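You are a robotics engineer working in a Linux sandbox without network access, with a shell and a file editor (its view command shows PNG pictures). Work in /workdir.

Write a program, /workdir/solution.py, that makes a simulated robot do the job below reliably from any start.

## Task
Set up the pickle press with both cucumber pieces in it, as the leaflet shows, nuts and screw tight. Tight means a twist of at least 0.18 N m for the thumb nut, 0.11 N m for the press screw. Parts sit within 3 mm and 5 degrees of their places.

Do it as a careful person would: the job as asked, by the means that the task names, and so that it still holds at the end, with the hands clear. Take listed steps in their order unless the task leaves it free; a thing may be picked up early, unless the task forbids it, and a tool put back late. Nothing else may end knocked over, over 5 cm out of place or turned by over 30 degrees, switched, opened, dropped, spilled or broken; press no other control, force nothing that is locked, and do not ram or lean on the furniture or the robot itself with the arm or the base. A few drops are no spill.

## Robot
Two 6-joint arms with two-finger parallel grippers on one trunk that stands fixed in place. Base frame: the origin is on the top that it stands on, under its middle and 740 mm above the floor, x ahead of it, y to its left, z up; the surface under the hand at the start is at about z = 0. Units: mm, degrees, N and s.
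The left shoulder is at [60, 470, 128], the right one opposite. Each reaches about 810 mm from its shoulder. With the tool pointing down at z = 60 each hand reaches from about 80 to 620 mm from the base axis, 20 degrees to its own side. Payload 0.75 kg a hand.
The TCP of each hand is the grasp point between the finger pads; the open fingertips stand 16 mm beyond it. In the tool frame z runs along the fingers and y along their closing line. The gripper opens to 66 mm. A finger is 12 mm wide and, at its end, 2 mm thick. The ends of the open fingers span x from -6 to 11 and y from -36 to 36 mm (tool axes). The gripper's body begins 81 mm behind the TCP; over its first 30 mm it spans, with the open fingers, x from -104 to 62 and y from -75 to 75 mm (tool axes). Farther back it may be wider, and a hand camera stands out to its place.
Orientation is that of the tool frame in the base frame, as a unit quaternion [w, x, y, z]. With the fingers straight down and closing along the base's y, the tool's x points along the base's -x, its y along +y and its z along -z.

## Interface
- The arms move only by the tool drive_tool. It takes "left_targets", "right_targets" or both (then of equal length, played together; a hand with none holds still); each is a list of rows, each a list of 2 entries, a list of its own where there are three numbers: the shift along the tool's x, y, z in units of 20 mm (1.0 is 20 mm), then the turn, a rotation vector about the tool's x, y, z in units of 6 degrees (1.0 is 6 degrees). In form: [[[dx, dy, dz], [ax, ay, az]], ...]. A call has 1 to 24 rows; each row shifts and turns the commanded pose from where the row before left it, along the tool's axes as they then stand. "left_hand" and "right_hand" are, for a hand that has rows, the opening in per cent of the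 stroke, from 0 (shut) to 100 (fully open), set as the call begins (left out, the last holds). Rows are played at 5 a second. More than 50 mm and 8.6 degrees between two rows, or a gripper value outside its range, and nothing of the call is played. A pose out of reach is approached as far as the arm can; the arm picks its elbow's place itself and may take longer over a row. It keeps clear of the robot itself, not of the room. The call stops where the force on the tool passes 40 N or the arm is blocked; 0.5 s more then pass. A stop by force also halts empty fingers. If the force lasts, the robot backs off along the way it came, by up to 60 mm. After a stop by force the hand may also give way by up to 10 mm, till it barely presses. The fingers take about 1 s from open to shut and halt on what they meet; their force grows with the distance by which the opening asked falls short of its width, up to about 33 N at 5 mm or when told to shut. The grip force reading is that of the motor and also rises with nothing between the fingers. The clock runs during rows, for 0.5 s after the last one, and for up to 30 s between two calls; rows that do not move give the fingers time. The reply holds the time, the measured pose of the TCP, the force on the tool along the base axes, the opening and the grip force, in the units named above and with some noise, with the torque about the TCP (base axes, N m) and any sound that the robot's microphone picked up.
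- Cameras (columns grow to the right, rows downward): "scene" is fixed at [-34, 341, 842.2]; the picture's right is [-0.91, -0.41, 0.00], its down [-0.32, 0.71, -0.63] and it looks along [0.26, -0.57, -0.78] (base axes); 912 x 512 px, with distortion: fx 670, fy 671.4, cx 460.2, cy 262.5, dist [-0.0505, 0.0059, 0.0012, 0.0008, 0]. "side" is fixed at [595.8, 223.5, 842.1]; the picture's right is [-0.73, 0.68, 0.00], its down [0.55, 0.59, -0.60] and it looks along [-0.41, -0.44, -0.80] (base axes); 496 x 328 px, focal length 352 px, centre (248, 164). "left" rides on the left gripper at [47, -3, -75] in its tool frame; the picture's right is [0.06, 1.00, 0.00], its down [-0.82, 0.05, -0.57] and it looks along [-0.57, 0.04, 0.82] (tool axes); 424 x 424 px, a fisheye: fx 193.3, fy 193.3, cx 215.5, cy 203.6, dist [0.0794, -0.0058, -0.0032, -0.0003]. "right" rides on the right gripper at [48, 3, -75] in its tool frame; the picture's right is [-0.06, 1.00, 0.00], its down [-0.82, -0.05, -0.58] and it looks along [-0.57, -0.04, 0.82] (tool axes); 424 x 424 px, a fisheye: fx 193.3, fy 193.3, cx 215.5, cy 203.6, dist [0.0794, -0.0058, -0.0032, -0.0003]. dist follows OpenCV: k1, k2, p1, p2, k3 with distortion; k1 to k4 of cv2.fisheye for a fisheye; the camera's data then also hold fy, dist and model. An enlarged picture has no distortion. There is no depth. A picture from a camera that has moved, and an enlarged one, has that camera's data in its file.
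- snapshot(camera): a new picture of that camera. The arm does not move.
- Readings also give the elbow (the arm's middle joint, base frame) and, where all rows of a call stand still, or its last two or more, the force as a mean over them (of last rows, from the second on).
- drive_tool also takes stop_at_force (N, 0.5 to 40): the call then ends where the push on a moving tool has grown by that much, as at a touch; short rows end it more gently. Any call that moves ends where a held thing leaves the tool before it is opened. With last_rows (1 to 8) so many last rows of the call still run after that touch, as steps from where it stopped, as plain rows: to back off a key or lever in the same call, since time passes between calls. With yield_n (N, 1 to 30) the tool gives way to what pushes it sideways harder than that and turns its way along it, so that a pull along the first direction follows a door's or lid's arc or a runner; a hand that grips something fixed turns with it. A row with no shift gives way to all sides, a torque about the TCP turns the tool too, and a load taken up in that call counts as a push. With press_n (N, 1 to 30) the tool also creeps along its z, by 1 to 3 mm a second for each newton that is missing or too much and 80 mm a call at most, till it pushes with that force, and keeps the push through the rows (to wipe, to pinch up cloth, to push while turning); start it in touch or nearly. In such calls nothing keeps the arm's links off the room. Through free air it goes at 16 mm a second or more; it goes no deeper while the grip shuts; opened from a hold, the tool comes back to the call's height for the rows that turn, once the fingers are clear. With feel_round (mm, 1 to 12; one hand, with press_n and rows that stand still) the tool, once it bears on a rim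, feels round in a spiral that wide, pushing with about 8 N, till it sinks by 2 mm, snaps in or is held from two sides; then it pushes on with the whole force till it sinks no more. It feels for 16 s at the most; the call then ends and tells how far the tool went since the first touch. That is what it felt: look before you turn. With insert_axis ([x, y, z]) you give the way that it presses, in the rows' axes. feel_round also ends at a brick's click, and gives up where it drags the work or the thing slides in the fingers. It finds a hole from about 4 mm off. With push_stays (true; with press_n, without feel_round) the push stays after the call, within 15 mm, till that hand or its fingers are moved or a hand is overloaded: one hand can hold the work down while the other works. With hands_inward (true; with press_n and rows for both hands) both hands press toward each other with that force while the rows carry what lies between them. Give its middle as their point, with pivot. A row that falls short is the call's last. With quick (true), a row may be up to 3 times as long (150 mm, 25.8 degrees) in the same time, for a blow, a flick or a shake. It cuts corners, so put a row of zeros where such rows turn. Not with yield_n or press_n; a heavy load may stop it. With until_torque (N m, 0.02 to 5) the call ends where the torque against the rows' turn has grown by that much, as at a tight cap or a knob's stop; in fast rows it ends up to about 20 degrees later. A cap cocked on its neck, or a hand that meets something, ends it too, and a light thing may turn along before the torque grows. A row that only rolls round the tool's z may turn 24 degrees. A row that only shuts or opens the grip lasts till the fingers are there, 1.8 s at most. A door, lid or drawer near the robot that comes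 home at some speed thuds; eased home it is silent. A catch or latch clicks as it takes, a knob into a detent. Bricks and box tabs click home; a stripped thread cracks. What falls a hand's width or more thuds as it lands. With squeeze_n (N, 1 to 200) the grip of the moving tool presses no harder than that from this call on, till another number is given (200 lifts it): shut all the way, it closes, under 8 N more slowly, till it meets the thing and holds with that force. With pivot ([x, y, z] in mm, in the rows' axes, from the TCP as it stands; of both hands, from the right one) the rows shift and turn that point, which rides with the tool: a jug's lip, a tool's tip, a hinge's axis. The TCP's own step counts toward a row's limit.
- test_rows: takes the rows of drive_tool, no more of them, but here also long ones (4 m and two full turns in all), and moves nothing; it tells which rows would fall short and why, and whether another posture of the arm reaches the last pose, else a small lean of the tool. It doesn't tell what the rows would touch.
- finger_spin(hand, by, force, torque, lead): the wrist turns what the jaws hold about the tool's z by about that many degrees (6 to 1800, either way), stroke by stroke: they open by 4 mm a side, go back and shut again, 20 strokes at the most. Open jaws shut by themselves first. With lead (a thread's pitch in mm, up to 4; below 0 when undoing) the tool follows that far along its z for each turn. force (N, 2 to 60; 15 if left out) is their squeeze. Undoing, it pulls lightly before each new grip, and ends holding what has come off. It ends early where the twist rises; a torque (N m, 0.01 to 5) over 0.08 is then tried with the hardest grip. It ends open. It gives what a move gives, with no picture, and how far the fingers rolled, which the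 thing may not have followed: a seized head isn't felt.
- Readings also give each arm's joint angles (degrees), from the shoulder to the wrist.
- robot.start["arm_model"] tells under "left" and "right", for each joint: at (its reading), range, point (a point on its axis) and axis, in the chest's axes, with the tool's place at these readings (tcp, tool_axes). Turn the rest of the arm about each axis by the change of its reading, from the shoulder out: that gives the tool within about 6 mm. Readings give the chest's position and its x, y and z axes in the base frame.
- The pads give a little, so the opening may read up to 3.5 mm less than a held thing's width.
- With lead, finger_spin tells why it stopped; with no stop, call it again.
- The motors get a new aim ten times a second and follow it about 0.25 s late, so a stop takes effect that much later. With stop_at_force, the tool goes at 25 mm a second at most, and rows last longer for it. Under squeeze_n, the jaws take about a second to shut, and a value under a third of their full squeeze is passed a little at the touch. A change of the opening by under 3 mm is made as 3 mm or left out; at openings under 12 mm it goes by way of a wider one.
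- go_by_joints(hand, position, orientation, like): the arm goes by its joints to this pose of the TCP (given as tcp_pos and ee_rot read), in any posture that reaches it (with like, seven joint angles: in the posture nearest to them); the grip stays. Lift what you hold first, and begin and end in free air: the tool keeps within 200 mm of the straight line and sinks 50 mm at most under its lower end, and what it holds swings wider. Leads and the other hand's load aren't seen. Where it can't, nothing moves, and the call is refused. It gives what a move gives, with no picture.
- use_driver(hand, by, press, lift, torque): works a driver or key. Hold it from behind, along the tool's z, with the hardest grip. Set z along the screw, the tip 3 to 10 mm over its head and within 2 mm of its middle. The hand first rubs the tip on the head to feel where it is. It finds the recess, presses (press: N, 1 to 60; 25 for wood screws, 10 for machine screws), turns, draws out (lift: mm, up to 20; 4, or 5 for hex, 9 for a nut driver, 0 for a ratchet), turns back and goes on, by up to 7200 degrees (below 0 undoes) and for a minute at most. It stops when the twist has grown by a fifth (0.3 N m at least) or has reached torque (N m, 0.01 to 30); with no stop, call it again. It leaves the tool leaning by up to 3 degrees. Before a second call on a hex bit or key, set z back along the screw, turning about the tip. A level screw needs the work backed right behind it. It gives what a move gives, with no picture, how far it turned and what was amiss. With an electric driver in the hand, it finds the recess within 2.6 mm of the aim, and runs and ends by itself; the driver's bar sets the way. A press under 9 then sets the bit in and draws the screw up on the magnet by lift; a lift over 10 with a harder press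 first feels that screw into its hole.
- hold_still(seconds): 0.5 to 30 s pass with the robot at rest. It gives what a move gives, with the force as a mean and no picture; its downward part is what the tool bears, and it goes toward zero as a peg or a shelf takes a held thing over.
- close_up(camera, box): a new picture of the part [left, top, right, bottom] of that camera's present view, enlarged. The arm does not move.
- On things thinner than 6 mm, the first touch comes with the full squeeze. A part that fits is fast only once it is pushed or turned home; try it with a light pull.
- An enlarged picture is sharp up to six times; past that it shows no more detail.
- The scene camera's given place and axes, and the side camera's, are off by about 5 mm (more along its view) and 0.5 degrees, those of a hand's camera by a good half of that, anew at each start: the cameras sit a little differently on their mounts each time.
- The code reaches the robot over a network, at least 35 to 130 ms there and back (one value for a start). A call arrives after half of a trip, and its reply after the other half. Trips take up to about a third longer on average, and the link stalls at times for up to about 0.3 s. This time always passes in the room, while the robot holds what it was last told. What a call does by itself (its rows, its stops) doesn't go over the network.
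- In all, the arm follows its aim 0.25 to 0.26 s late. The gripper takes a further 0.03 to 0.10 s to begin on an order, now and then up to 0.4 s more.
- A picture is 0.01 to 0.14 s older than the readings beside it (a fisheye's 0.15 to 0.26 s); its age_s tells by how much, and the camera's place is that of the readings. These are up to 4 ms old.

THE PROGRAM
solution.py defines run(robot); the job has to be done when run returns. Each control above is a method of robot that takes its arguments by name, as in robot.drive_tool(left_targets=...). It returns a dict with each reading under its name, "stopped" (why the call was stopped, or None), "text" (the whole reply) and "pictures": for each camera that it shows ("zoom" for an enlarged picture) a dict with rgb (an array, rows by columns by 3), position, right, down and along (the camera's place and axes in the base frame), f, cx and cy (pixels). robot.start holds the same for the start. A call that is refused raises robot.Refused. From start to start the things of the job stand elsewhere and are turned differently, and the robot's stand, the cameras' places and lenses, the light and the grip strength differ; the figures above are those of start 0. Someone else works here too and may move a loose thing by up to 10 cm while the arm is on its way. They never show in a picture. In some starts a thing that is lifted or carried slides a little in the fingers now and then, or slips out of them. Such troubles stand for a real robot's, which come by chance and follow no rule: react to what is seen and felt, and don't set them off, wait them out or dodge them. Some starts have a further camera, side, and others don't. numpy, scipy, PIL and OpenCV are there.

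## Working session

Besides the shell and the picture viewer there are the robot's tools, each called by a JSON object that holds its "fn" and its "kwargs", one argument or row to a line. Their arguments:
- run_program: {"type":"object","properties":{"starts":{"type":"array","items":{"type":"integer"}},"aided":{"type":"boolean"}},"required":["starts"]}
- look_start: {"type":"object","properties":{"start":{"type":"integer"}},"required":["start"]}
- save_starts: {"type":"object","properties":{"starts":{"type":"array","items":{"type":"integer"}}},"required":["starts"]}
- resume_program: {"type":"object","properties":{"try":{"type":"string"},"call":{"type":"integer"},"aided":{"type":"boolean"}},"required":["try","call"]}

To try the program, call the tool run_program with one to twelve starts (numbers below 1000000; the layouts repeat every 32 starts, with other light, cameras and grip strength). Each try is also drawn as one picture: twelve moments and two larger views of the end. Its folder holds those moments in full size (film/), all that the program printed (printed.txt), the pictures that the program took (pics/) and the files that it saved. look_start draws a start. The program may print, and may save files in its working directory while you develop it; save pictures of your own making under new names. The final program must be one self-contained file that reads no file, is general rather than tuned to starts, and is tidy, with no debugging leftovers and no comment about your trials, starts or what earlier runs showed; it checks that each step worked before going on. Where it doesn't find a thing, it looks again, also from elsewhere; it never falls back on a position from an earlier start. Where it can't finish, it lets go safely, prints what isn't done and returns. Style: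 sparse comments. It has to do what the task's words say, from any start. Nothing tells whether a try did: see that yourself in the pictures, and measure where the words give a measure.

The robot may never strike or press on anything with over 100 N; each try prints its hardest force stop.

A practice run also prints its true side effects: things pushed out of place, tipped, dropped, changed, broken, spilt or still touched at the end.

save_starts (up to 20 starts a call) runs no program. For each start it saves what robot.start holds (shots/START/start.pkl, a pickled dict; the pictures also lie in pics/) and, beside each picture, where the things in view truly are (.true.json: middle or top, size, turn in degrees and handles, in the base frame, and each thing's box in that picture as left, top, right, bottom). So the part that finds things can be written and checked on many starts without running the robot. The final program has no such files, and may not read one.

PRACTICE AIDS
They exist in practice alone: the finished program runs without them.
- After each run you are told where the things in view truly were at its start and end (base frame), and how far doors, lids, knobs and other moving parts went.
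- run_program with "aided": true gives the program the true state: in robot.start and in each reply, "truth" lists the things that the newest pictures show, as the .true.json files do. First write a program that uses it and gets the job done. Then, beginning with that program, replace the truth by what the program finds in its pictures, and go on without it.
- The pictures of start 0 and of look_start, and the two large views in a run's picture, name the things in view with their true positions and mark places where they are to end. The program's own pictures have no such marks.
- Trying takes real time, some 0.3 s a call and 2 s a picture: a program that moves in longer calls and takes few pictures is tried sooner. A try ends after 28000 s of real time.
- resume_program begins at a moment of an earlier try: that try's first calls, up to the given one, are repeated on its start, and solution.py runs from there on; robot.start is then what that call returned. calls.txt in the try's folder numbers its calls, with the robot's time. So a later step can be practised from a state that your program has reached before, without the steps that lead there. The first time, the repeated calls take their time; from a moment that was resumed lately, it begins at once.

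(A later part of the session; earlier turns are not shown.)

```bash
cd /workdir; cat > solution.py <<'E'
import numpy as np, cv2
def run(robot):
    print([m for m in dir(robot) if not m.startswith('__')])
    r=robot.drive_tool(left_targets=[[[0,2,0],[0,0,0]]]*7)
    print(r['text']); print(r.keys(), r['pictures'].keys())
    r=robot.snapshot(camera='scene')
    print(r['text'])
    for box in ([60,20,380,370],[60,150,220,310],[140,90,300,250],[200,30,360,190],[120,220,280,380],[220,150,380,310],[300,130,560,370]):
        r=robot.close_up(camera='scene',box=box)
        print(r['text'],{k:(v if k!='rgb' else v.shape) for k,v in r['pictures']['zoom'].items()})
    r=robot.close_up(camera='right',box=[200,180,400,380])
    print(r['text'],{k:(v if k!='rgb' else v.shape) for k,v in r['pictures']['zoom'].items()})
E
```

```text
(no output)
```

{"fn": "run_program", "kwargs": {
  "starts": [0],
  "aided": true
}}

```text
start 0: the program ran to its end; ended at 3 s after 10 calls; force stops 0; side effects: none; picture: runs/004_start0/film.png
truly, at the start (base frame, mm): enamel dish middle [412.0, 57.0, 25.0], turned 92.0 degrees; cucumber piece middle [198.0, -188.0, 15.0], turned -81.0 degrees; cucumber piece middle [219.0, -11.0, 21.0], turned -105.0 degrees; drop lid middle [370.0, -448.0, 15.0], turned 161.0 degrees; yoke bar middle [269.0, -195.0, 8.0], turned -83.0 degrees; thumb nut middle [164.0, -303.0, 8.0], turned -12.0 degrees; thumb nut middle [147.0, -366.0, 8.0], turned 79.0 degrees; press screw middle [388.0, -335.0, 21.0], turned -5.0 degrees; bamboo board middle [189.0, -3.0, 5.0], turned -105.0 degrees; screw stand middle [300.0, -348.0, 11.0], turned -90.0 degrees; press frame middle [395.0, -170.0, 62.0], turned -90.0 degrees; new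 cartridge middle [335.0, 250.0, 38.0], turned 90.0 degrees; leaflet middle [582.0, -160.0, 133.0], turned -92.0 degrees; lock knob middle [355.0, 420.0, 159.0], turned -90.0 degrees; sealing collar middle [355.0, 420.0, 116.0], turned -90.0 degrees; filter housing middle [355.0, 420.0, 87.0], turned 90.0 degrees
truly, at the end (base frame, mm): enamel dish middle [412.0, 57.0, 25.0], turned 92.0 degrees; cucumber piece middle [198.0, -188.0, 15.0], turned -81.0 degrees; cucumber piece middle [219.0, -11.0, 21.0], turned -105.0 degrees; drop lid middle [370.0, -448.0, 15.0], turned 161.0 degrees; yoke bar middle [269.0, -195.0, 8.0], turned -83.0 degrees; thumb nut middle [164.0, -303.0, 8.0], turned -12.0 degrees; thumb nut middle [147.0, -366.0, 8.0], turned 79.0 degrees; press screw middle [388.0, -335.0, 21.0], turned -5.0 degrees; lock knob middle [355.0, 420.0, 159.0], turned -90.0 degrees; sealing collar middle [355.0, 420.0, 116.0], turned -90.0 degrees; filter housing middle [355.0, 420.0, 87.0], turned 90.0 degrees; new cartridge middle [335.0, 250.0, 38.0], turned 90.0 degrees; stained cartridge middle [355.0, 420.0, 70.0], turned 90.0 degrees; screw stand middle [300.0, -348.0, 11.0], turned -90.0 degrees; press frame middle [395.0, -170.0, 62.0], turned -90.0 degrees; leaflet middle [614.0, 450.0, 133.0], turned -90.0 degrees
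about the tool's z of", 'chest position', 'chest axes', 'truth', 'pictures']) dict_keys([])
taken
1.44 times; it has an f, cx and cy of its own {'position': array([-34. , 341. , 842.2]), 'right': array([-0.9128, -0.4085,  0.    ]), 'down': array([-0.3174,  0.7093, -0.6294]), 'along': array([ 0.2571, -0.5745, -0.7771]), 'f': 961.5, 'cx': 695.6, 'cy': 357.2, 'age_s': 0.11, 'rgb': (514, 912, 3)}
3.15 times; it has an f, cx and cy of its own {'position': array([-34. , 341. , 842.2]), 'right': array([-0.9128, -0.4085,  0.    ]), 'down': array([-0.3174,  0.7093, -0.6294]), 'along': array([ 0.2571, -0.5745, -0.7771]), 'f': 2112.8, 'cx': 1482.1, 'cy': 362.5, 'age_s': 0.113, 'rgb': (514, 912, 3)}
3.16 times; it has an f, cx and cy of its own {'position': array([-34. , 341. , 842.2]), 'right': array([-0.9128, -0.4085,  0.    ]), 'down': array([-0.3174,  0.7093, -0.6294]), 'along': array([ 0.2571, -0.5745, -0.7771]), 'f': 2116.1, 'cx': 1224.0, 'cy': 553.4, 'age_s': 0.116, 'rgb': (514, 912, 3)}
3.15 times; it has an f, cx and cy of its own {'position': array([-34. , 341. , 842.2]), 'right': array([-0.9128, -0.4085,  0.    ]), 'down': array([-0.3174,  0.7093, -0.6294]), 'along': array([ 0.2571, -0.5745, -0.7771]), 'f': 2108.4, 'cx': 1029.8, 'cy': 742.0, 'age_s': 0.119, 'rgb': (514, 912, 3)}
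3.17 times; it has an f, cx and cy of its own {'position': array([-34. , 341. , 842.2]), 'right': array([-0.9128, -0.4085,  0.    ]), 'down': array([-0.3174,  0.7093, -0.6294]), 'along': array([ 0.2571, -0.5745, -0.7771]), 'f': 2123.9, 'cx': 1290.3, 'cy': 137.1, 'age_s': 0.112, 'rgb': (514, 912, 3)}
3.19 times; it has an f, cx and cy of its own {'position': array([-34. , 341. , 842.2]), 'right': array([-0.9128, -0.4085,  0.    ]), 'down': array([-0.3174,  0.7093, -0.6294]), 'along': array([ 0.2571, -0.5745, -0.7771]), 'f': 2137.4, 'cx': 970.8, 'cy': 361.7, 'age_s': 0.139, 'rgb': (514, 912, 3)}
2.13 times; it has an f, cx and cy of its own {'position': array([-34. , 341. , 842.2]), 'right': array([-0.9128, -0.4085,  0.    ]), 'down': array([-0.3174,  0.7093, -0.6294]), 'along': array([ 0.2571, -0.5745, -0.7771]), 'f': 1430.2, 'cx': 521.0, 'cy': 283.9, 'age_s': 0.132, 'rgb': (514, 912, 3)}
0.95 times; it has an f, cx and cy of its own {'position': array([ 256.8, -371.3,  343.2]), 'right': array([ 0.0582,  0.9983, -0.0035]), 'down': array([ 0.8206, -0.0458,  0.5696]), 'along': array([ 0.5685, -0.0361, -0.8219]), 'f': 183.8, 'cx': 29.7, 'cy': 29.7, 'age_s': 0.229, 'rgb': (424, 424, 3)}
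```

```bash
cd /workdir; ls -R runs/004_start0 | head -60; head -c 2500 runs/004_start0/printed.txt; cat runs/004_start0/calls.txt
```

```text
runs/004_start0:
calls.txt
film
film.png
pics
printed.txt
solution.py

runs/004_start0/film:
00_0s.png
01_0s.png
02_0s.png
03_2s.png
04_2s.png
05_2s.png
06_2s.png
07_2s.png
08_2s.png
09_3s.png
10_3s.png
11_3s.png

runs/004_start0/pics:
000_left.json
000_left.png
000_right.json
000_right.png
000_scene.json
000_scene.png
000_side.json
000_side.png
002_scene.json
002_scene.png
003_zoom.json
003_zoom.png
004_zoom.json
004_zoom.png
005_zoom.json
005_zoom.png
006_zoom.json
006_zoom.png
007_zoom.json
007_zoom.png
008_zoom.json
008_zoom.png
009_zoom.json
009_zoom.png
010_zoom.json
010_zoom.png
['Refused', '_answer', '_n', 'start']
time: 2.0
left_tcp_pos: [292.0, 289.5, 220.2]
left_ee_rot: [-0.01, 0.001, 1.0, 0.003]
left_force: [4.1, -2.8, 2.2]
left_ft_torque: [0.1, 0.09, 0.0]
left_gripper_width: 65.9
left_finger_force: 0.1
left_joint angles: [37.7, -11.5, 0.0, 104.2, 0.3, 88.5, 37.5]
left_elbow: [58.9, 471.0, 433.9]
right_tcp_pos: [303.3, -374.6, 267.7]
right_ee_rot: [-0.004, -0.001, 1.0, -0.002]
right_force: [0.4, 0.1, 0.9]
right_ft_torque: [-0.04, 0.08, 0.03]
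right_gripper_width: 65.9
right_finger_force: 0.1
right_joint angles: [21.5, -17.8, 0.0, 101.0, -0.1, 97.3, 21.3]
right_elbow: [26.8, -483.2, 432.0]
left joints allow a turn about the tool's z of: [210.0, -130.0]
chest position: [-0.1, 0.0, 127.8]
chest axes: [[1.0, 0.0, 0.0], [0.0, 1.0, 0.0], [0.0, 0.0, 1.0]]
dict_keys(['stopped', 'text', 'time', 'left_tcp_pos', 'left_ee_rot', 'left_force', 'left_ft_torque', 'left_gripper_width', 'left_finger_force', 'left_joint angles', 'left_elbow', 'right_tcp_pos', 'right_ee_rot', 'right_force', 'right_ft_torque', 'right_gripper_width', 'right_finger_force', 'right_joint angles', 'right_elbow', "left joints allow a turn about the tool's z of", 'chest position', 'chest axes', 'truth', 'pictures']) dict_keys([])
taken
1.44 times; it has an f, cx and cy of its own {'position': array([-34. , 341. , 842.2]), 'right': array([-0.9128, -0.4085,  0.    ]), 'down': array([-0.3174,  0.7093, -0.6294]), 'along': array([ 0.2571, -0.5745, -0.7771]), 'f': 961.5, 'cx': 695.6, 'cy': 357.2, 'age_s': 0.11, 'rgb': (514, 912, 3)}
3.15 times; it has an f, cx and cy of its own {'position': array([-34. , 341. , 842.2]), 'right': array([-0.9128, -0.4085,  0.    ]), 'down': array([-0.3174,  0.7093, -0.6294]), 'along': array([ 0.2571, -0.5745, -0.7771]), 'f': 2112.8, 'cx': 1482.1, 'cy': 362.5, 'age_s': 0.113, 'rgb': (514, 912, 3)}
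3.16 times; it has an f, cx and cy of its own {'position': array([-34. , 341. , 842.2]), 'right': array([-0.9128, -0.4085,  0.    ]), 'down': array([-0.3174,  0.7093, -0.6294]), 'along': array([ 0.2571, -0.5745, -0.7771]), 'f': 2116.1, 'cx': 1224.0, 'cy': 553.4, 'age_s': 0.116, 'rgb': (514, 912, 3)}
3.15 times; it has an f, cx and cy of its own {'position': array([-34. , 341. , 842.2]), 'right': array([-0.9128, -0.4085,  0.    ]), 'down': array([-0.3174,  0.7093, -0.6294]), 'along': array([ 0.2571, -0.5745, -0.7771]), 'f': 2108.4, 'cx': 1029.8, 'cy': 742.0, 'age_s': 0.119, 'rgb': (514, 912, 3)}
3.17 times; it has an f, cx and cy of its own {'position':1 2.0 s drive_tool
2 2.0 s snapshot
3 2.1 s close_up
4 2.1 s close_up
5 2.2 s close_up
6 2.3 s close_up
7 2.4 s close_up
8 2.4 s close_up
9 2.5 s close_up
10 2.5 s close_up
```

View /workdir/runs/004_start0/pics/003_zoom.png

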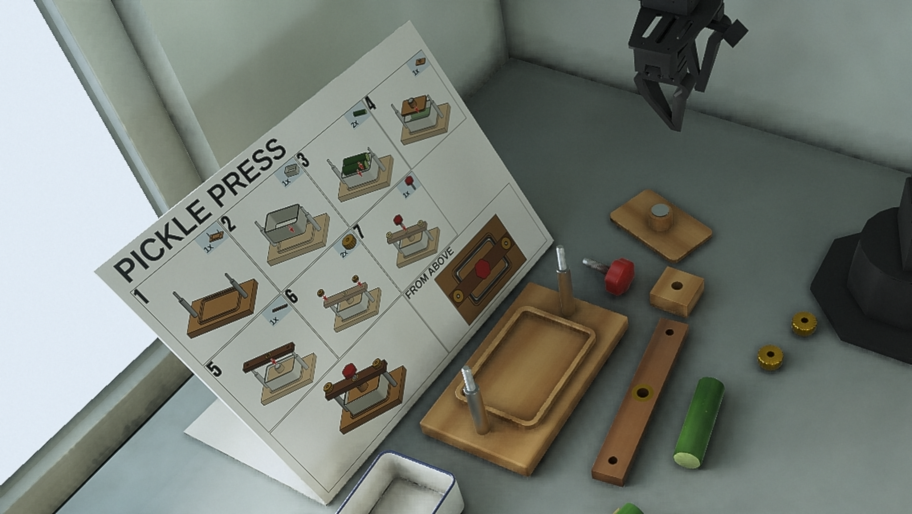

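View /workdir/runs/004_start0/pics/005_zoom.png

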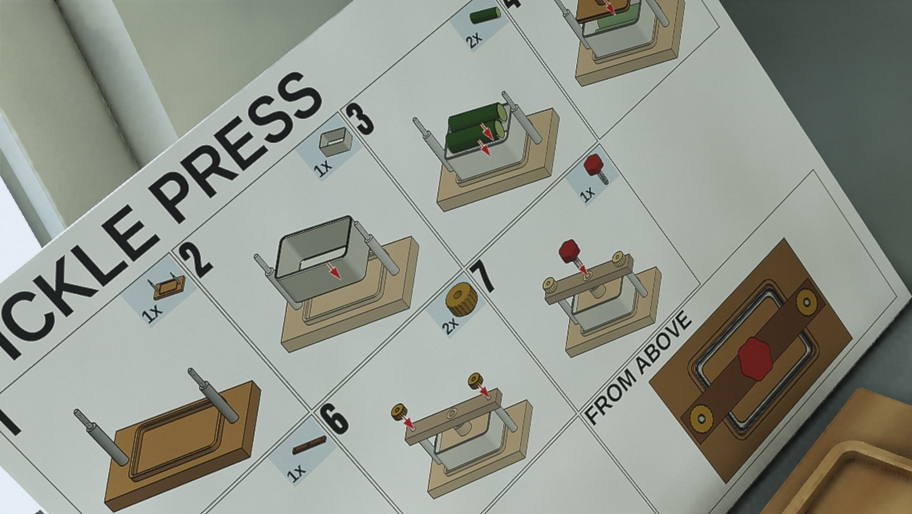

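View /workdir/runs/004_start0/pics/008_zoom.png

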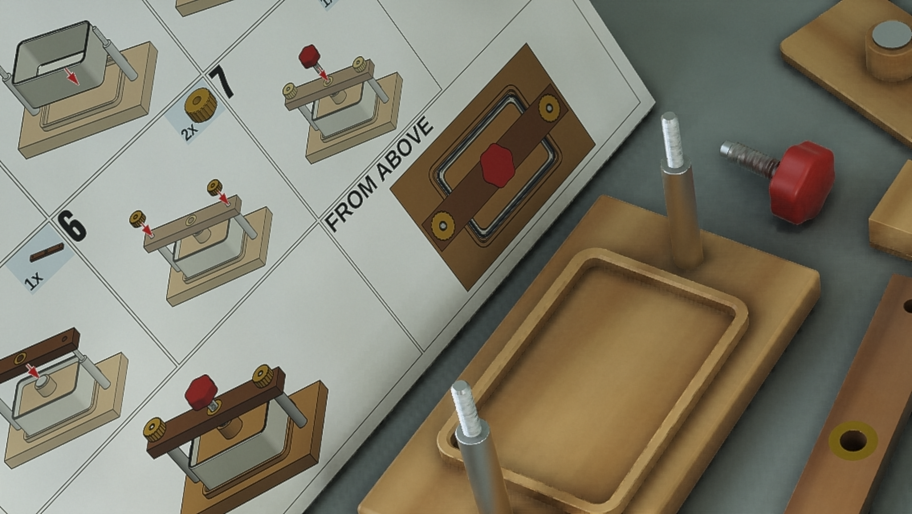

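View /workdir/runs/004_start0/pics/009_zoom.png

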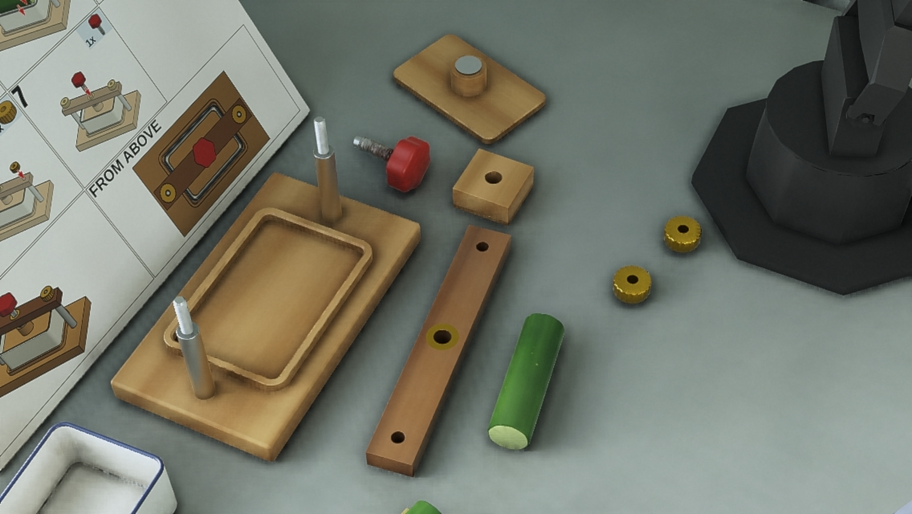

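View /workdir/runs/004_start0/film.png

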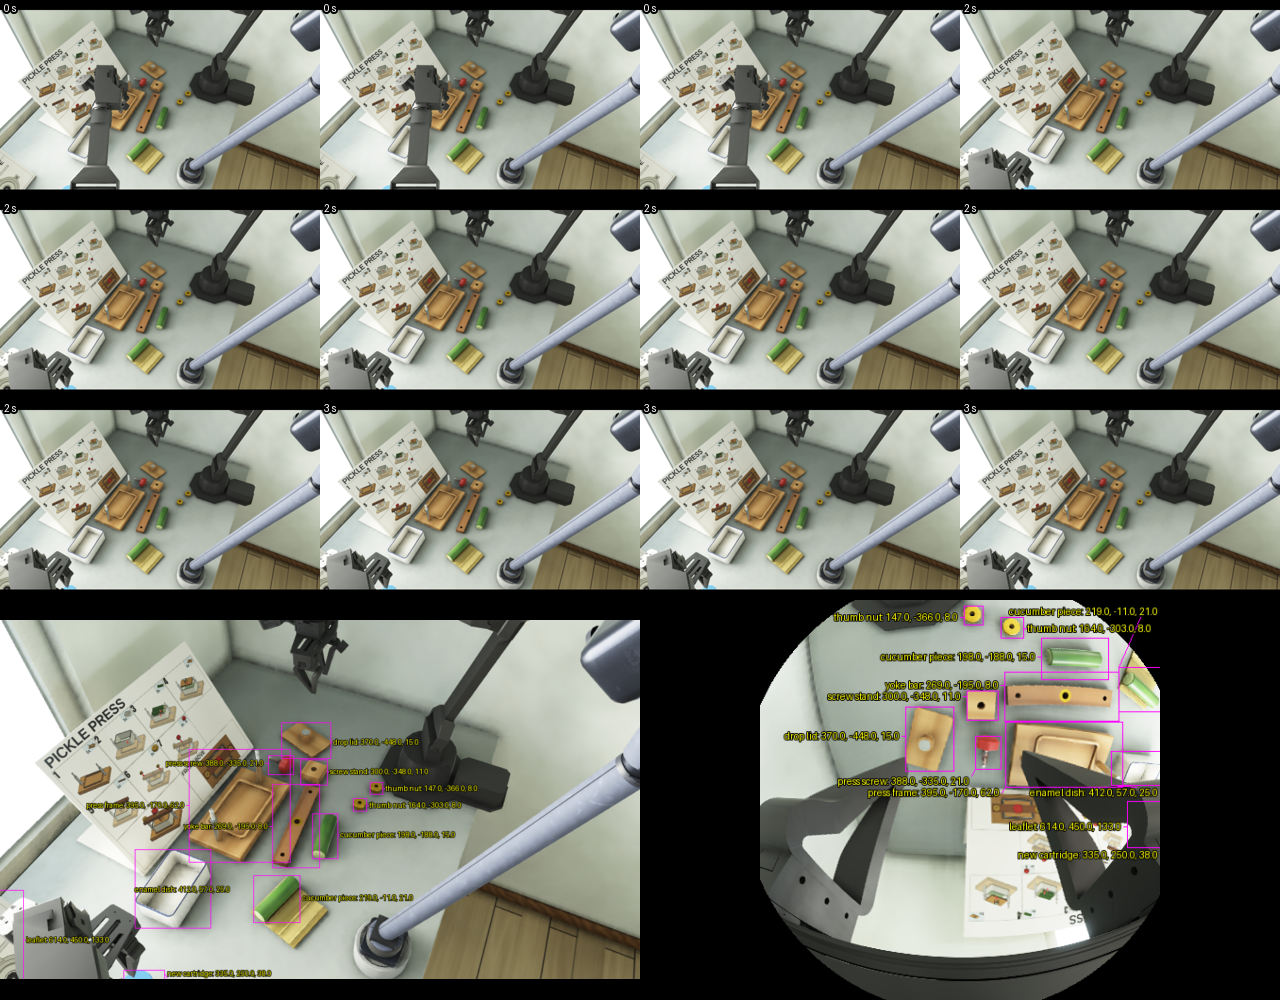

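```bash
mkdir -p /workdir/dev; cd /workdir; cat > solution.py <<'E'
import numpy as np, cv2, pickle, time, sys, os
from scipy.spatial.transform import Rotation as Rot
def pose(r,h):
    q=r[h+'_ee_rot']; return np.array(r[h+'_tcp_pos']),Rot.from_quat([q[1],q[2],q[3],q[0]]).as_matrix()
def show(tag,r,h='right'):
    print(tag,r['time'],r[h+'_tcp_pos'],r[h+'_ee_rot'],r[h+'_joint angles'],r[h+'_force'],r['stopped'])
def run(robot):
    print(os.getcwd(), os.cpu_count(), sys.version)
    print(robot.start['truth'] if 'truth' in robot.start else None)
    Z=[[0,0,0],[0,0,0]]
    r=robot.drive_tool(right_targets=[Z]); show('zero',r)
    r=robot.drive_tool(right_targets=[[[0,2,0],[0,0,0]]]*4); show('y160',r)
    for i in range(2):
        r=robot.drive_tool(right_targets=[Z]); show('zero',r)
    for ax in range(3):
        for s in (1,-1):
            for i in range(5):
                d=[0,0,0]; d[ax]=s*1/20
                r=robot.drive_tool(right_targets=[[d,[0,0,0]]]); show(f'ax{ax} {s}',r)
    r=robot.hold_still(seconds=2); show('hold',r); print(r['text'])
    r=robot.drive_tool(right_targets=[[[0,0,1],[0,0,0]]]*2); show('down40',r)
    r=robot.drive_tool(right_targets=[[[0,0,-1],[0,0,0]]]*2); show('up40',r)
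    r=robot.drive_tool(right_targets=[[[0,0,1],[0,0,0]]]*2); show('down40',r)
    r=robot.drive_tool(right_targets=[[[0,0,-1],[0,0,0]]]*2); show('up40',r)
    print(robot.test_rows(right_targets=[[[0,20,0],[0,0,0]]]))
E
```

```text
(no output)
```

{"fn": "run_program", "kwargs": {
  "starts": [0]
}}

```text
start 0: the program ran to its end; ended at 33 s after 40 calls; force stops 0; side effects: none; picture: runs/005_start0/film.png
truly, at the start (base frame, mm): enamel dish middle [412.0, 57.0, 25.0], turned 92.0 degrees; cucumber piece middle [198.0, -188.0, 15.0], turned -81.0 degrees; cucumber piece middle [219.0, -11.0, 21.0], turned -105.0 degrees; drop lid middle [370.0, -448.0, 15.0], turned 161.0 degrees; yoke bar middle [269.0, -195.0, 8.0], turned -83.0 degrees; thumb nut middle [164.0, -303.0, 8.0], turned -12.0 degrees; thumb nut middle [147.0, -366.0, 8.0], turned 79.0 degrees; press screw middle [388.0, -335.0, 21.0], turned -5.0 degrees; bamboo board middle [189.0, -3.0, 5.0], turned -105.0 degrees; screw stand middle [300.0, -348.0, 11.0], turned -90.0 degrees; press frame middle [395.0, -170.0, 62.0], turned -90.0 degrees; new cartridge middle [335.0, 250.0, 38.0], turned 90.0 degrees; leaflet middle [582.0, -160.0, 133.0], turned -92.0 degrees; lock knob middle [355.0, 420.0, 159.0], turned -90.0 degrees; sealing collar middle [355.0, 420.0, 116.0], turned -90.0 degrees; filter housing middle [355.0, 420.0, 87.0], turned 90.0 degrees
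truly, at the end (base frame, mm): enamel dish middle [412.0, 57.0, 25.0], turned 92.0 degrees; cucumber piece middle [198.0, -188.0, 15.0], turned -81.0 degrees; cucumber piece middle [219.0, -11.0, 21.0], turned -105.0 degrees; drop lid middle [370.0, -448.0, 15.0], turned 161.0 degrees; yoke bar middle [269.0, -195.0, 8.0], turned -83.0 degrees; thumb nut middle [164.0, -303.0, 8.0], turned -12.0 degrees; thumb nut middle [147.0, -366.0, 8.0], turned 79.0 degrees; press screw middle [388.0, -335.0, 21.0], turned -5.0 degrees; bamboo board middle [189.0, -3.0, 5.0], turned -105.0 degrees; press frame middle [395.0, -170.0, 62.0], turned -90.0 degrees; screw stand middle [300.0, -348.0, 11.0], turned -90.0 degrees; new cartridge middle [335.0, 250.0, 38.0], turned 90.0 degrees; leaflet middle [582.0, -160.0, 133.0], turned -92.0 degrees; lock knob middle [355.0, 420.0, 159.0], turned -90.0 degrees; sealing collar middle [355.0, 420.0, 116.0], turned -90.0 degrees; filter housing middle [355.0, 420.0, 87.0], turned 90.0 degrees
0, -0.005] [46.7, -0.4, 0.0, 84.2, -0.2, 96.8, 46.5] [1.8, 2.0, 2.8] None
ax2 -1 23.7 [303.1, -213.2, 261.2] [-0.002, -0.001, 1.0, -0.005] [46.7, -0.4, 0.0, 84.2, -0.2, 96.8, 46.5] [1.6, 0.5, 1.3] None
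ax2 -1 24.4 [303.1, -213.2, 261.2] [-0.002, -0.001, 1.0, -0.005] [46.7, -0.4, 0.0, 84.2, -0.2, 96.8, 46.5] [-1.4, -1.0, -1.4] None
ax2 -1 25.2 [302.9, -213.5, 261.3] [-0.003, -0.001, 1.0, -0.005] [46.7, -0.4, 0.0, 84.2, -0.2, 96.9, 46.5] [-1.8, -2.1, -2.7] None
ax2 -1 25.9 [302.3, -214.4, 261.4] [-0.003, -0.001, 1.0, -0.007] [46.7, -0.4, 0.0, 84.1, -0.2, 97.2, 46.5] [-2.0, -2.5, -3.8] None
ax2 -1 26.7 [302.2, -214.5, 262.8] [-0.004, -0.001, 1.0, -0.008] [46.7, -0.4, 0.0, 83.9, -0.2, 97.5, 46.5] [-2.6, -2.5, -2.8] None
hold 29.2 [302.4, -214.4, 263.6] [-0.003, 0.0, 1.0, -0.007] [46.6, -0.4, 0.0, 83.8, -0.2, 97.6, 46.5] [-1.8, -2.3, -1.7] None
time: 29.2
left_tcp_pos: [290.2, 11.7, 218.6]
left_ee_rot: [-0.004, 0.001, 1.0, 0.005]
left_force: [-0.4, 0.1, 0.2]
left_mean force: [0.12, -0.22, -0.08]
left_ft_torque: [0.07, -0.01, -0.02]
left_gripper_width: 65.9
left_finger_force: 0.1
left_joint angles: [63.3, 37.0, 0.0, 36.2, 0.1, 107.5, 63.2]
left_elbow: [162.0, 266.0, 332.2]
right_tcp_pos: [302.4, -214.4, 263.6]
right_ee_rot: [-0.003, 0.0, 1.0, -0.007]
right_force: [-1.8, -2.3, -1.7]
right_mean force: [-2.12, -1.9, -2.89]
right_ft_torque: [0.12, -0.07, 0.0]
right_gripper_width: 65.9
right_finger_force: 0.0
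right_joint angles: [46.6, -0.4, 0.0, 83.8, -0.2, 97.6, 46.5]
right_elbow: [99.1, -428.1, 428.0]
chest position: [-0.1, 0.0, 127.8]
chest axes: [[1.0, 0.0, 0.0], [0.0, 1.0, 0.0], [0.0, 0.0, 1.0]]
down40 30.2 [304.1, -213.1, 225.9] [-0.003, -0.001, 1.0, -0.007] [46.6, -0.4, 0.0, 90.9, -0.2, 90.4, 46.5] [2.0, 2.2, 1.7] None
up40 31.2 [302.9, -214.5, 263.1] [-0.003, 0.0, 1.0, -0.006] [46.6, -0.4, 0.0, 83.8, -0.2, 97.4, 46.5] [-2.7, -3.6, -3.3] None
down40 32.1 [303.9, -213.0, 226.1] [-0.004, -0.001, 1.0, -0.007] [46.6, -0.4, 0.0, 90.9, -0.2, 90.4, 46.5] [1.6, 2.0, 1.9] None
up40 33.1 [302.7, -214.6, 262.4] [-0.004, 0.0, 1.0, -0.007] [46.6, -0.4, 0.0, 84.0, -0.2, 97.3, 46.5] [-1.2, -1.7, -2.8] None
{'stopped': None, 'text': 'right hand would fall short: row 1 (row 1: the arm would meet the other arm; short by 288.0 mm and 0.0 degrees; no clear posture reaches the last pose from here)', 'right hand would fall short': 'row 1 (row 1: the arm would meet the other arm; short by 288.0 mm and 0.0 degrees; no clear posture reaches the last pose from here)', 'pictures': {}}
```

```bash
cd /workdir; cat $(ls -d runs/*|tail -1)/printed.txt
```

```text
/workdir/runs/005_start0 2 3.13.15 (main, Aug  5 2026, 12:25:43) [GCC 15.3.0]
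None
zero 0.8 [303.2, -374.6, 267.7] [-0.004, -0.001, 1.0, -0.002] [21.5, -17.8, 0.0, 101.0, -0.1, 97.3, 21.3] [0.5, 0.1, 0.1] None
y160 2.2 [298.5, -217.9, 266.1] [0.0, -0.001, 1.0, -0.002] [46.7, -1.8, 0.0, 84.9, -0.1, 97.1, 46.5] [-3.3, -3.7, -3.0] None
zero 2.9 [299.0, -216.4, 266.8] [0.0, -0.002, 1.0, -0.002] [46.8, -1.6, 0.0, 84.5, -0.2, 97.3, 46.6] [-2.8, -4.4, -4.1] None
zero 3.7 [299.1, -216.3, 266.9] [0.0, -0.002, 1.0, -0.002] [46.8, -1.6, 0.0, 84.5, -0.2, 97.3, 46.6] [-2.4, -4.2, -2.3] None
ax0 1 4.5 [299.1, -216.2, 267.0] [0.001, -0.002, 1.0, -0.002] [46.8, -1.5, 0.0, 84.4, -0.2, 97.3, 46.6] [-2.4, -3.6, -3.0] None
ax0 1 5.2 [299.1, -216.2, 267.2] [0.001, -0.002, 1.0, -0.002] [46.8, -1.5, 0.0, 84.4, -0.2, 97.3, 46.6] [-2.4, -3.1, -3.6] None
ax0 1 6.1 [299.0, -215.9, 267.3] [0.001, -0.002, 1.0, -0.002] [46.9, -1.5, 0.0, 84.3, -0.2, 97.3, 46.7] [-0.6, -2.2, -1.7] None
ax0 1 6.9 [298.7, -215.3, 267.2] [0.001, -0.002, 1.0, -0.002] [47.0, -1.5, 0.0, 84.3, -0.2, 97.3, 46.7] [-1.7, -1.9, -1.4] None
ax0 1 7.6 [297.7, -214.7, 267.3] [0.001, -0.002, 1.0, -0.002] [47.1, -1.5, 0.0, 84.3, -0.2, 97.3, 46.9] [-0.3, -0.2, 0.1] None
ax0 -1 8.4 [297.7, -214.7, 267.3] [0.001, -0.002, 1.0, -0.002] [47.1, -1.5, 0.0, 84.3, -0.2, 97.3, 46.9] [-2.2, -2.1, -2.0] None
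ax0 -1 9.1 [297.7, -214.6, 267.3] [0.001, -0.002, 1.0, -0.002] [47.1, -1.5, 0.0, 84.3, -0.2, 97.3, 46.9] [-1.7, -1.4, -1.4] None
ax0 -1 9.9 [297.9, -214.5, 267.1] [0.001, -0.002, 1.0, -0.002] [47.1, -1.4, 0.0, 84.3, -0.2, 97.3, 46.9] [-2.0, -2.4, -2.9] None
ax0 -1 10.7 [298.9, -214.3, 267.8] [0.0, -0.001, 1.0, -0.003] [47.0, -1.3, 0.0, 84.0, -0.2, 97.5, 46.9] [-3.4, -3.4, -4.0] None
ax0 -1 11.5 [300.3, -215.0, 267.1] [0.0, -0.001, 1.0, -0.003] [46.8, -1.1, 0.0, 83.9, -0.2, 97.5, 46.6] [-3.7, -3.3, -2.8] None
ax1 1 12.3 [300.8, -214.7, 266.6] [-0.001, -0.001, 1.0, -0.004] [46.8, -1.0, 0.0, 83.8, -0.2, 97.5, 46.6] [-3.7, -2.2, -3.1] None
ax1 1 13.0 [301.9, -213.6, 267.3] [0.0, -0.001, 1.0, -0.003] [46.8, -0.8, 0.0, 83.4, -0.2, 97.5, 46.6] [-3.6, -3.9, -2.5] None
ax1 1 13.8 [301.8, -212.9, 267.0] [0.0, -0.002, 1.0, -0.003] [46.9, -0.7, 0.0, 83.4, -0.2, 97.5, 46.7] [-2.3, -4.6, -2.8] None
ax1 1 14.6 [301.9, -212.6, 266.7] [0.0, -0.002, 1.0, -0.003] [46.9, -0.6, 0.0, 83.4, -0.2, 97.5, 46.7] [-3.1, -3.7, -3.2] None
ax1 1 15.3 [302.2, -211.5, 267.3] [0.0, -0.002, 1.0, -0.003] [47.0, -0.4, 0.0, 83.1, -0.2, 97.6, 46.7] [-3.0, -4.6, -3.5] None
ax1 -1 16.1 [302.2, -211.4, 267.5] [0.001, -0.002, 1.0, -0.003] [47.0, -0.4, 0.0, 83.0, -0.2, 97.6, 46.7] [-3.2, -4.1, -3.8] None
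ax1 -1 16.8 [302.3, -211.3, 267.6] [0.001, -0.002, 1.0, -0.002] [47.0, -0.4, 0.0, 83.0, -0.2, 97.6, 46.7] [-2.0, -2.2, -2.5] None
ax1 -1 17.6 [302.4, -211.3, 267.6] [0.001, -0.002, 1.0, -0.002] [47.0, -0.4, 0.0, 83.0, -0.2, 97.6, 46.7] [-1.1, -2.7, -1.5] None
ax1 -1 18.4 [302.7, -212.0, 267.4] [0.001, -0.001, 1.0, -0.003] [46.9, -0.4, 0.0, 83.0, -0.2, 97.6, 46.7] [-0.7, 0.0, 0.2] None
ax1 -1 19.1 [303.5, -212.9, 267.2] [0.0, -0.001, 1.0, -0.003] [46.7, -0.4, 0.0, 83.0, -0.2, 97.6, 46.5] [0.9, 1.5, 1.7] None
ax2 1 19.9 [303.1, -213.0, 266.3] [-0.001, -0.001, 1.0, -0.004] [46.7, -0.4, 0.0, 83.2, -0.2, 97.6, 46.5] [1.9, 2.4, 2.7] None
ax2 1 20.6 [303.1, -213.2, 264.7] [-0.002, -0.001, 1.0, -0.004] [46.7, -0.4, 0.0, 83.5, -0.2, 97.4, 46.5] [1.4, 2.3, 2.2] None
ax2 1 21.4 [302.9, -213.4, 263.7] [-0.002, -0.001, 1.0, -0.005] [46.7, -0.4, 0.0, 83.7, -0.2, 97.2, 46.5] [1.8, 2.6, 2.7] None
ax2 1 22.1 [303.4, -212.9, 262.8] [-0.002, -0.001, 1.0, -0.004] [46.7, -0.4, 0.0, 83.9, -0.2, 97.0, 46.5] [0.5, 1.9, 2.3] None
ax2 1 22.9 [303.1, -213.1, 261.3] [-0.002, -0.001, 1.0, -0.005] [46.7, -0.4, 0.0, 84.2, -0.2, 96.8, 46.5] [1.8, 2.0, 2.8] None
ax2 -1 23.7 [303.1, -213.2, 261.2] [-0.002, -0.001, 1.0, -0.005] [46.7, -0.4, 0.0, 84.2, -0.2, 96.8, 46.5] [1.6, 0.5, 1.3] None
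ax2 -1 24.4 [303.1, -213.2, 261.2] [-0.002, -0.001, 1.0, -0.005] [46.7, -0.4, 0.0, 84.2, -0.2, 96.8, 46.5] [-1.4, -1.0, -1.4] None
ax2 -1 25.2 [302.9, -213.5, 261.3] [-0.003, -0.001, 1.0, -0.005] [46.7, -0.4, 0.0, 84.2, -0.2, 96.9, 46.5] [-1.8, -2.1, -2.7] None
ax2 -1 25.9 [302.3, -214.4, 261.4] [-0.003, -0.001, 1.0, -0.007] [46.7, -0.4, 0.0, 84.1, -0.2, 97.2, 46.5] [-2.0, -2.5, -3.8] None
ax2 -1 26.7 [302.2, -214.5, 262.8] [-0.004, -0.001, 1.0, -0.008] [46.7, -0.4, 0.0, 83.9, -0.2, 97.5, 46.5] [-2.6, -2.5, -2.8] None
hold 29.2 [302.4, -214.4, 263.6] [-0.003, 0.0, 1.0, -0.007] [46.6, -0.4, 0.0, 83.8, -0.2, 97.6, 46.5] [-1.8, -2.3, -1.7] None
time: 29.2
left_tcp_pos: [290.2, 11.7, 218.6]
left_ee_rot: [-0.004, 0.001, 1.0, 0.005]
left_force: [-0.4, 0.1, 0.2]
left_mean force: [0.12, -0.22, -0.08]
left_ft_torque: [0.07, -0.01, -0.02]
left_gripper_width: 65.9
left_finger_force: 0.1
left_joint angles: [63.3, 37.0, 0.0, 36.2, 0.1, 107.5, 63.2]
left_elbow: [162.0, 266.0, 332.2]
right_tcp_pos: [302.4, -214.4, 263.6]
right_ee_rot: [-0.003, 0.0, 1.0, -0.007]
right_force: [-1.8, -2.3, -1.7]
right_mean force: [-2.12, -1.9, -2.89]
right_ft_torque: [0.12, -0.07, 0.0]
right_gripper_width: 65.9
right_finger_force: 0.0
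right_joint angles: [46.6, -0.4, 0.0, 83.8, -0.2, 97.6, 46.5]
right_elbow: [99.1, -428.1, 428.0]
chest position: [-0.1, 0.0, 127.8]
chest axes: [[1.0, 0.0, 0.0], [0.0, 1.0, 0.0], [0.0, 0.0, 1.0]]
down40 30.2 [304.1, -213.1, 225.9] [-0.003, -0.001, 1.0, -0.007] [46.6, -0.4, 0.0, 90.9, -0.2, 90.4, 46.5] [2.0, 2.2, 1.7] None
up40 31.2 [302.9, -214.5, 263.1] [-0.003, 0.0, 1.0, -0.006] [46.6, -0.4, 0.0, 83.8, -0.2, 97.4, 46.5] [-2.7, -3.6, -3.3] None
down40 32.1 [303.9, -213.0, 226.1] [-0.004, -0.001, 1.0, -0.007] [46.6, -0.4, 0.0, 90.9, -0.2, 90.4, 46.5] [1.6, 2.0, 1.9] None
up40 33.1 [302.7, -214.6, 262.4] [-0.004, 0.0, 1.0, -0.007] [46.6, -0.4, 0.0, 84.0, -0.2, 97.3, 46.5] [-1.2, -1.7, -2.8] None
{'stopped': None, 'text': 'right hand would fall short: row 1 (row 1: the arm would meet the other arm; short by 288.0 mm and 0.0 degrees; no clear posture reaches the last pose from here)', 'right hand would fall short': 'row 1 (row 1: the arm would meet the other arm; short by 288.0 mm and 0.0 degrees; no clear posture reaches the last pose from here)', 'pictures': {}}
```

```bash
cd /workdir; cat > dev/lib0.py <<'E'
import numpy as np, cv2, pickle, time, sys, os
from scipy.spatial.transform import Rotation as Rot
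A=np.array
def pose(r,h):
    q=r[h+'_ee_rot']; return np.array(r[h+'_tcp_pos'],float),Rot.from_quat([q[1],q[2],q[3],q[0]]).as_matrix()
def rv(v): return Rot.from_rotvec(np.radians(v)).as_matrix()
DOWN=np.diag([-1.,1,-1])
def down(yaw=0,pitch=0,roll=0): return rv([0,0,yaw])@DOWN@rv([0,pitch,0])@rv([roll,0,0])
class R0:
    def __init__(s,robot):
        s.r=robot; s.last=robot.start; s.cmd={h:pose(robot.start,h) for h in('left','right')}; s.rec=[]; s.f=open('log.txt','w')
    def log(s,*a): print(*a,file=s.f,flush=True)
    def show(s,tag,h='right'):
        r=s.last; s.log(tag,r['time'],r[h+'_tcp_pos'],r[h+'_ee_rot'],r[h+'_joint angles'],r[h+'_force'],r[h+'_gripper_width'],r['stopped'])
    def rows(s,h,p,R,step=40,ang=8):
        p0,R0=s.cmd[h]; w=Rot.from_matrix(R0.T@R).as_rotvec()
        n=int(max(1,np.ceil(np.linalg.norm(p-p0)/step),np.ceil(np.degrees(np.linalg.norm(w))/ang)))
        out=[];Rk=R0
        for k in range(n):
            out.append([list(Rk.T@(p-p0)/n/20),list(np.degrees(w)/n/6)]); Rk=Rk@Rot.from_rotvec(w/n).as_matrix()
        return out
    def go(s,h,p,R,step=40,grip=None,still=1,**k):
        p=A(p,float); rows=s.rows(h,p,R,step)+[[[0,0,0],[0,0,0]]]*still
        if grip is not None: k[h+'_hand']=grip
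        for i in range(0,len(rows),24):
            s.last=s.r.drive_tool(**{h+'_targets':rows[i:i+24]},**k)
        s.cmd[h]=(p,R)
        return s.last
    def snap(s,cam,box=None,tag=''):
        r=s.r.snapshot(camera=cam) if box is None else s.r.close_up(camera=cam,box=[int(b) for b in box])
        p=r['pictures'][cam if box is None else 'zoom']
        s.rec.append(dict(cam=cam,box=box,tag=tag,pic=p,read={k:v for k,v in s.last.items() if k!='pictures'},truth=r.get('truth')))
        return p
    def save(s): pickle.dump(dict(rec=s.rec,start=s.r.start),open('rec.pkl','wb'))
E
cat > solution.py <<'E'
import sys; sys.path.insert(0,'/workdir/dev')
from lib0 import *
def run(robot):
    s=R0(robot); t=time.time()
    s.go('left',[250,400,300],down(0))
    s.snap('scene')
    rng=np.random.default_rng(1)
    P=[([300,-170,200],0,0,0),([350,-170,200],0,0,0),([350,-170,160],0,0,0),([300,-170,100],0,0,0),([300,-170,200],0,0,0),([300,-200,200],45,0,0),([330,-220,200],90,0,0),([380,-250,200],135,0,0),([330,-220,200],90,0,0),([300,-200,200],45,0,0),([300,-170,200],0,0,0),
      ([300,-120,200],-45,0,0),([300,-170,200],0,0,0),([300,-170,200],0,-25,0),([300,-170,200],0,0,0),([300,-170,200],0,25,0),([300,-170,200],0,0,0),([300,-170,200],0,0,25),([300,-170,200],0,0,0),([300,-170,200],0,0,-25),([300,-170,200],0,0,0),
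      ([250,-50,200],0,0,0),([200,-250,200],0,0,0),([300,-330,200],0,0,0),([380,-330,200],45,0,0),([300,-170,280],0,0,0),([300,-170,200],0,0,0),([340,-60,180],0,0,0),([300,-170,200],0,0,0)]
    for p,y,pi,ro in P:
        s.go('right',p,down(y,pi,ro),still=3); s.show(str((p,y,pi,ro)))
        s.snap('right')
    s.log(time.time()-t)
    for b in ([130,100,300,270],[180,150,250,220],[0,150,120,270]):
        z=s.snap('right',b); s.log({k:v for k,v in z.items() if k!='rgb'})
    s.snap('scene',[300,40,560,300]); s.snap('side',[80,60,280,260])
    s.log(time.time()-t)
    s.save()
E
```

```text
(no output)
```

{"fn": "run_program", "kwargs": {
  "starts": [0]
}}

```text
start 0: the program ran to its end; ended at 64 s after 65 calls; force stops 0; side effects: none; picture: runs/006_start0/film.png
truly, at the start (base frame, mm): enamel dish middle [412.0, 57.0, 25.0], turned 92.0 degrees; cucumber piece middle [198.0, -188.0, 15.0], turned -81.0 degrees; cucumber piece middle [219.0, -11.0, 21.0], turned -105.0 degrees; drop lid middle [370.0, -448.0, 15.0], turned 161.0 degrees; yoke bar middle [269.0, -195.0, 8.0], turned -83.0 degrees; thumb nut middle [164.0, -303.0, 8.0], turned -12.0 degrees; thumb nut middle [147.0, -366.0, 8.0], turned 79.0 degrees; press screw middle [388.0, -335.0, 21.0], turned -5.0 degrees; bamboo board middle [189.0, -3.0, 5.0], turned -105.0 degrees; screw stand middle [300.0, -348.0, 11.0], turned -90.0 degrees; press frame middle [395.0, -170.0, 62.0], turned -90.0 degrees; new cartridge middle [335.0, 250.0, 38.0], turned 90.0 degrees; leaflet middle [582.0, -160.0, 133.0], turned -92.0 degrees; lock knob middle [355.0, 420.0, 159.0], turned -90.0 degrees; sealing collar middle [355.0, 420.0, 116.0], turned -90.0 degrees; filter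 housing middle [355.0, 420.0, 87.0], turned 90.0 degrees
truly, at the end (base frame, mm): enamel dish middle [412.0, 57.0, 25.0], turned 92.0 degrees; cucumber piece middle [198.0, -188.0, 15.0], turned -81.0 degrees; cucumber piece middle [219.0, -11.0, 21.0], turned -105.0 degrees; drop lid middle [370.0, -448.0, 15.0], turned 161.0 degrees; yoke bar middle [269.0, -195.0, 8.0], turned -83.0 degrees; thumb nut middle [164.0, -303.0, 8.0], turned -12.0 degrees; thumb nut middle [147.0, -366.0, 8.0], turned 79.0 degrees; press screw middle [388.0, -335.0, 21.0], turned -5.0 degrees; lock knob middle [355.0, 420.0, 159.0], turned -90.0 degrees; press frame middle [395.0, -170.0, 62.0], turned -90.0 degrees; sealing collar middle [355.0, 420.0, 116.0], turned -90.0 degrees; filter housing middle [355.0, 420.0, 87.0], turned 90.0 degrees; screw stand middle [300.0, -348.0, 11.0], turned -90.0 degrees; stained cartridge middle [355.0, 420.0, 70.0], turned 90.0 degrees; bamboo board middle [189.0, -3.0, 5.0], turned -105.0 degrees; leaflet middle [582.0, -160.0, 133.0], turned -92.0 degrees
```

```bash
cd /workdir; D=$(ls -d runs/*|tail -1); tail -12 $D/log.txt; cat > dev/mont.py <<'E'
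import sys,cv2,numpy as np
def mont(ims,out,cols=4,w=None):
    ims=[cv2.imread(i) if isinstance(i,str) else i for i in ims]
    if w: ims=[cv2.resize(i,(w,int(i.shape[0]*w/i.shape[1])),interpolation=cv2.INTER_AREA if w<i.shape[1] else cv2.INTER_CUBIC) for i in ims]
    H=max(i.shape[0] for i in ims);W=max(i.shape[1] for i in ims)
    rows=-(-len(ims)//cols); M=np.zeros((rows*H,cols*W,3),np.uint8)
    for k,i in enumerate(ims): M[k//cols*H:k//cols*H+i.shape[0],k%cols*W:k%cols*W+i.shape[1]]=i
    cv2.imwrite(out,M)
if __name__=='__main__': mont(sys.argv[3:],'/tmp/a.png',int(sys.argv[1]),int(sys.argv[2]) or None)
E
ls $D/pics/*right.png $D/pics/*zoom.png | tr '\n' ' ' | sed "s#$D/pics/##g"; F=($(ls $D/pics/*right.png)); Z=($(ls $D/pics/*zoom.png)); python3 dev/mont.py 3 0 ${F[1]} ${F[3]} ${F[4]} ${F[7]} ${F[14]} ${F[16]} ${Z[0]} ${Z[1]} ${Z[2]};  cp ${Z[3]} /tmp/b.png
```

```text
([200, -250, 200], 0, 0, 0) 51.9 [200.2, -245.8, 194.2] [0.001, 0.001, 1.0, -0.008] [58.4, -16.9, 0.0, 114.3, -0.5, 83.4, 58.5] [2.9, 3.5, 1.9] 65.9 None
([300, -330, 200], 0, 0, 0) 53.9 [297.2, -331.5, 200.3] [0.003, 0.001, 1.0, -0.002] [30.5, -15.8, 0.0, 112.0, -0.3, 83.5, 30.6] [-4.4, -3.0, -3.3] 65.9 None
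([380, -330, 200], 45, 0, 0) 56.3 [378.5, -329.2, 200.3] [0.001, -0.38, 0.925, -0.002] [24.0, -1.9, 0.0, 97.6, -0.3, 84.3, -20.7] [-4.3, -1.5, -2.4] 65.9 None
([300, -170, 280], 0, 0, 0) 58.8 [299.5, -172.8, 280.4] [0.002, 0.001, 1.0, -0.004] [51.3, 5.6, 0.0, 73.1, -0.4, 101.6, 51.3] [-3.2, -5.2, -3.3] 65.9 None
([300, -170, 200], 0, 0, 0) 60.4 [301.4, -170.5, 196.7] [-0.002, 0.0, 1.0, -0.008] [51.3, 5.6, 0.0, 89.1, -0.4, 86.2, 51.3] [2.5, 2.9, 2.2] 65.9 None
([340, -60, 180], 0, 0, 0) 62.2 [342.5, -64.5, 176.1] [0.003, 0.0, 1.0, -0.003] [55.3, 28.4, 0.0, 59.3, -0.4, 92.5, 55.2] [-4.4, -7.1, -3.7] 65.9 None
([300, -170, 200], 0, 0, 0) 64.0 [302.6, -168.8, 190.4] [-0.004, 0.001, 1.0, -0.012] [51.4, 6.5, 0.0, 89.0, -0.4, 85.9, 51.5] [3.9, 4.8, 1.2] 65.9 None
64.47598719596863
{'position': array([ 256.5, -163.6,  266.1]), 'right': array([ 0.0614,  0.9978, -0.0243]), 'down': array([ 0.8223, -0.0368,  0.5678]), 'along': array([ 0.5658, -0.0548, -0.8227]), 'f': 421.7, 'cx': 213.2, 'cy': 262.3, 'age_s': 0.223}
{'position': array([ 256.5, -163.7,  266.1]), 'right': array([ 0.0614,  0.9978, -0.0243]), 'down': array([ 0.8223, -0.0368,  0.5678]), 'along': array([ 0.5658, -0.0548, -0.8227]), 'f': 1139.3, 'cx': 215.0, 'cy': 325.4, 'age_s': 0.216}
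{'position': array([ 256.5, -163.7,  266.1]), 'right': array([ 0.0615,  0.9978, -0.0243]), 'down': array([ 0.8223, -0.0369,  0.5678]), 'along': array([ 0.5658, -0.0548, -0.8227]), 'f': 335.2, 'cx': 600.6, 'cy': 192.5, 'age_s': 0.219}
67.49234795570374
000_right.png 004_right.png 006_right.png 009_right.png 011_right.png 013_right.png 016_right.png 018_right.png 020_right.png 023_right.png 025_right.png 027_right.png 030_right.png 032_right.png 034_right.png 037_right.png 039_right.png 041_right.png 044_right.png 046_right.png 048_right.png 051_right.png 053_right.png 055_right.png 058_right.png 060_right.png 062_right.png 065_right.png 067_right.png 069_right.png 070_zoom.png 071_zoom.png 072_zoom.png 073_zoom.png 074_zoom.png 
```

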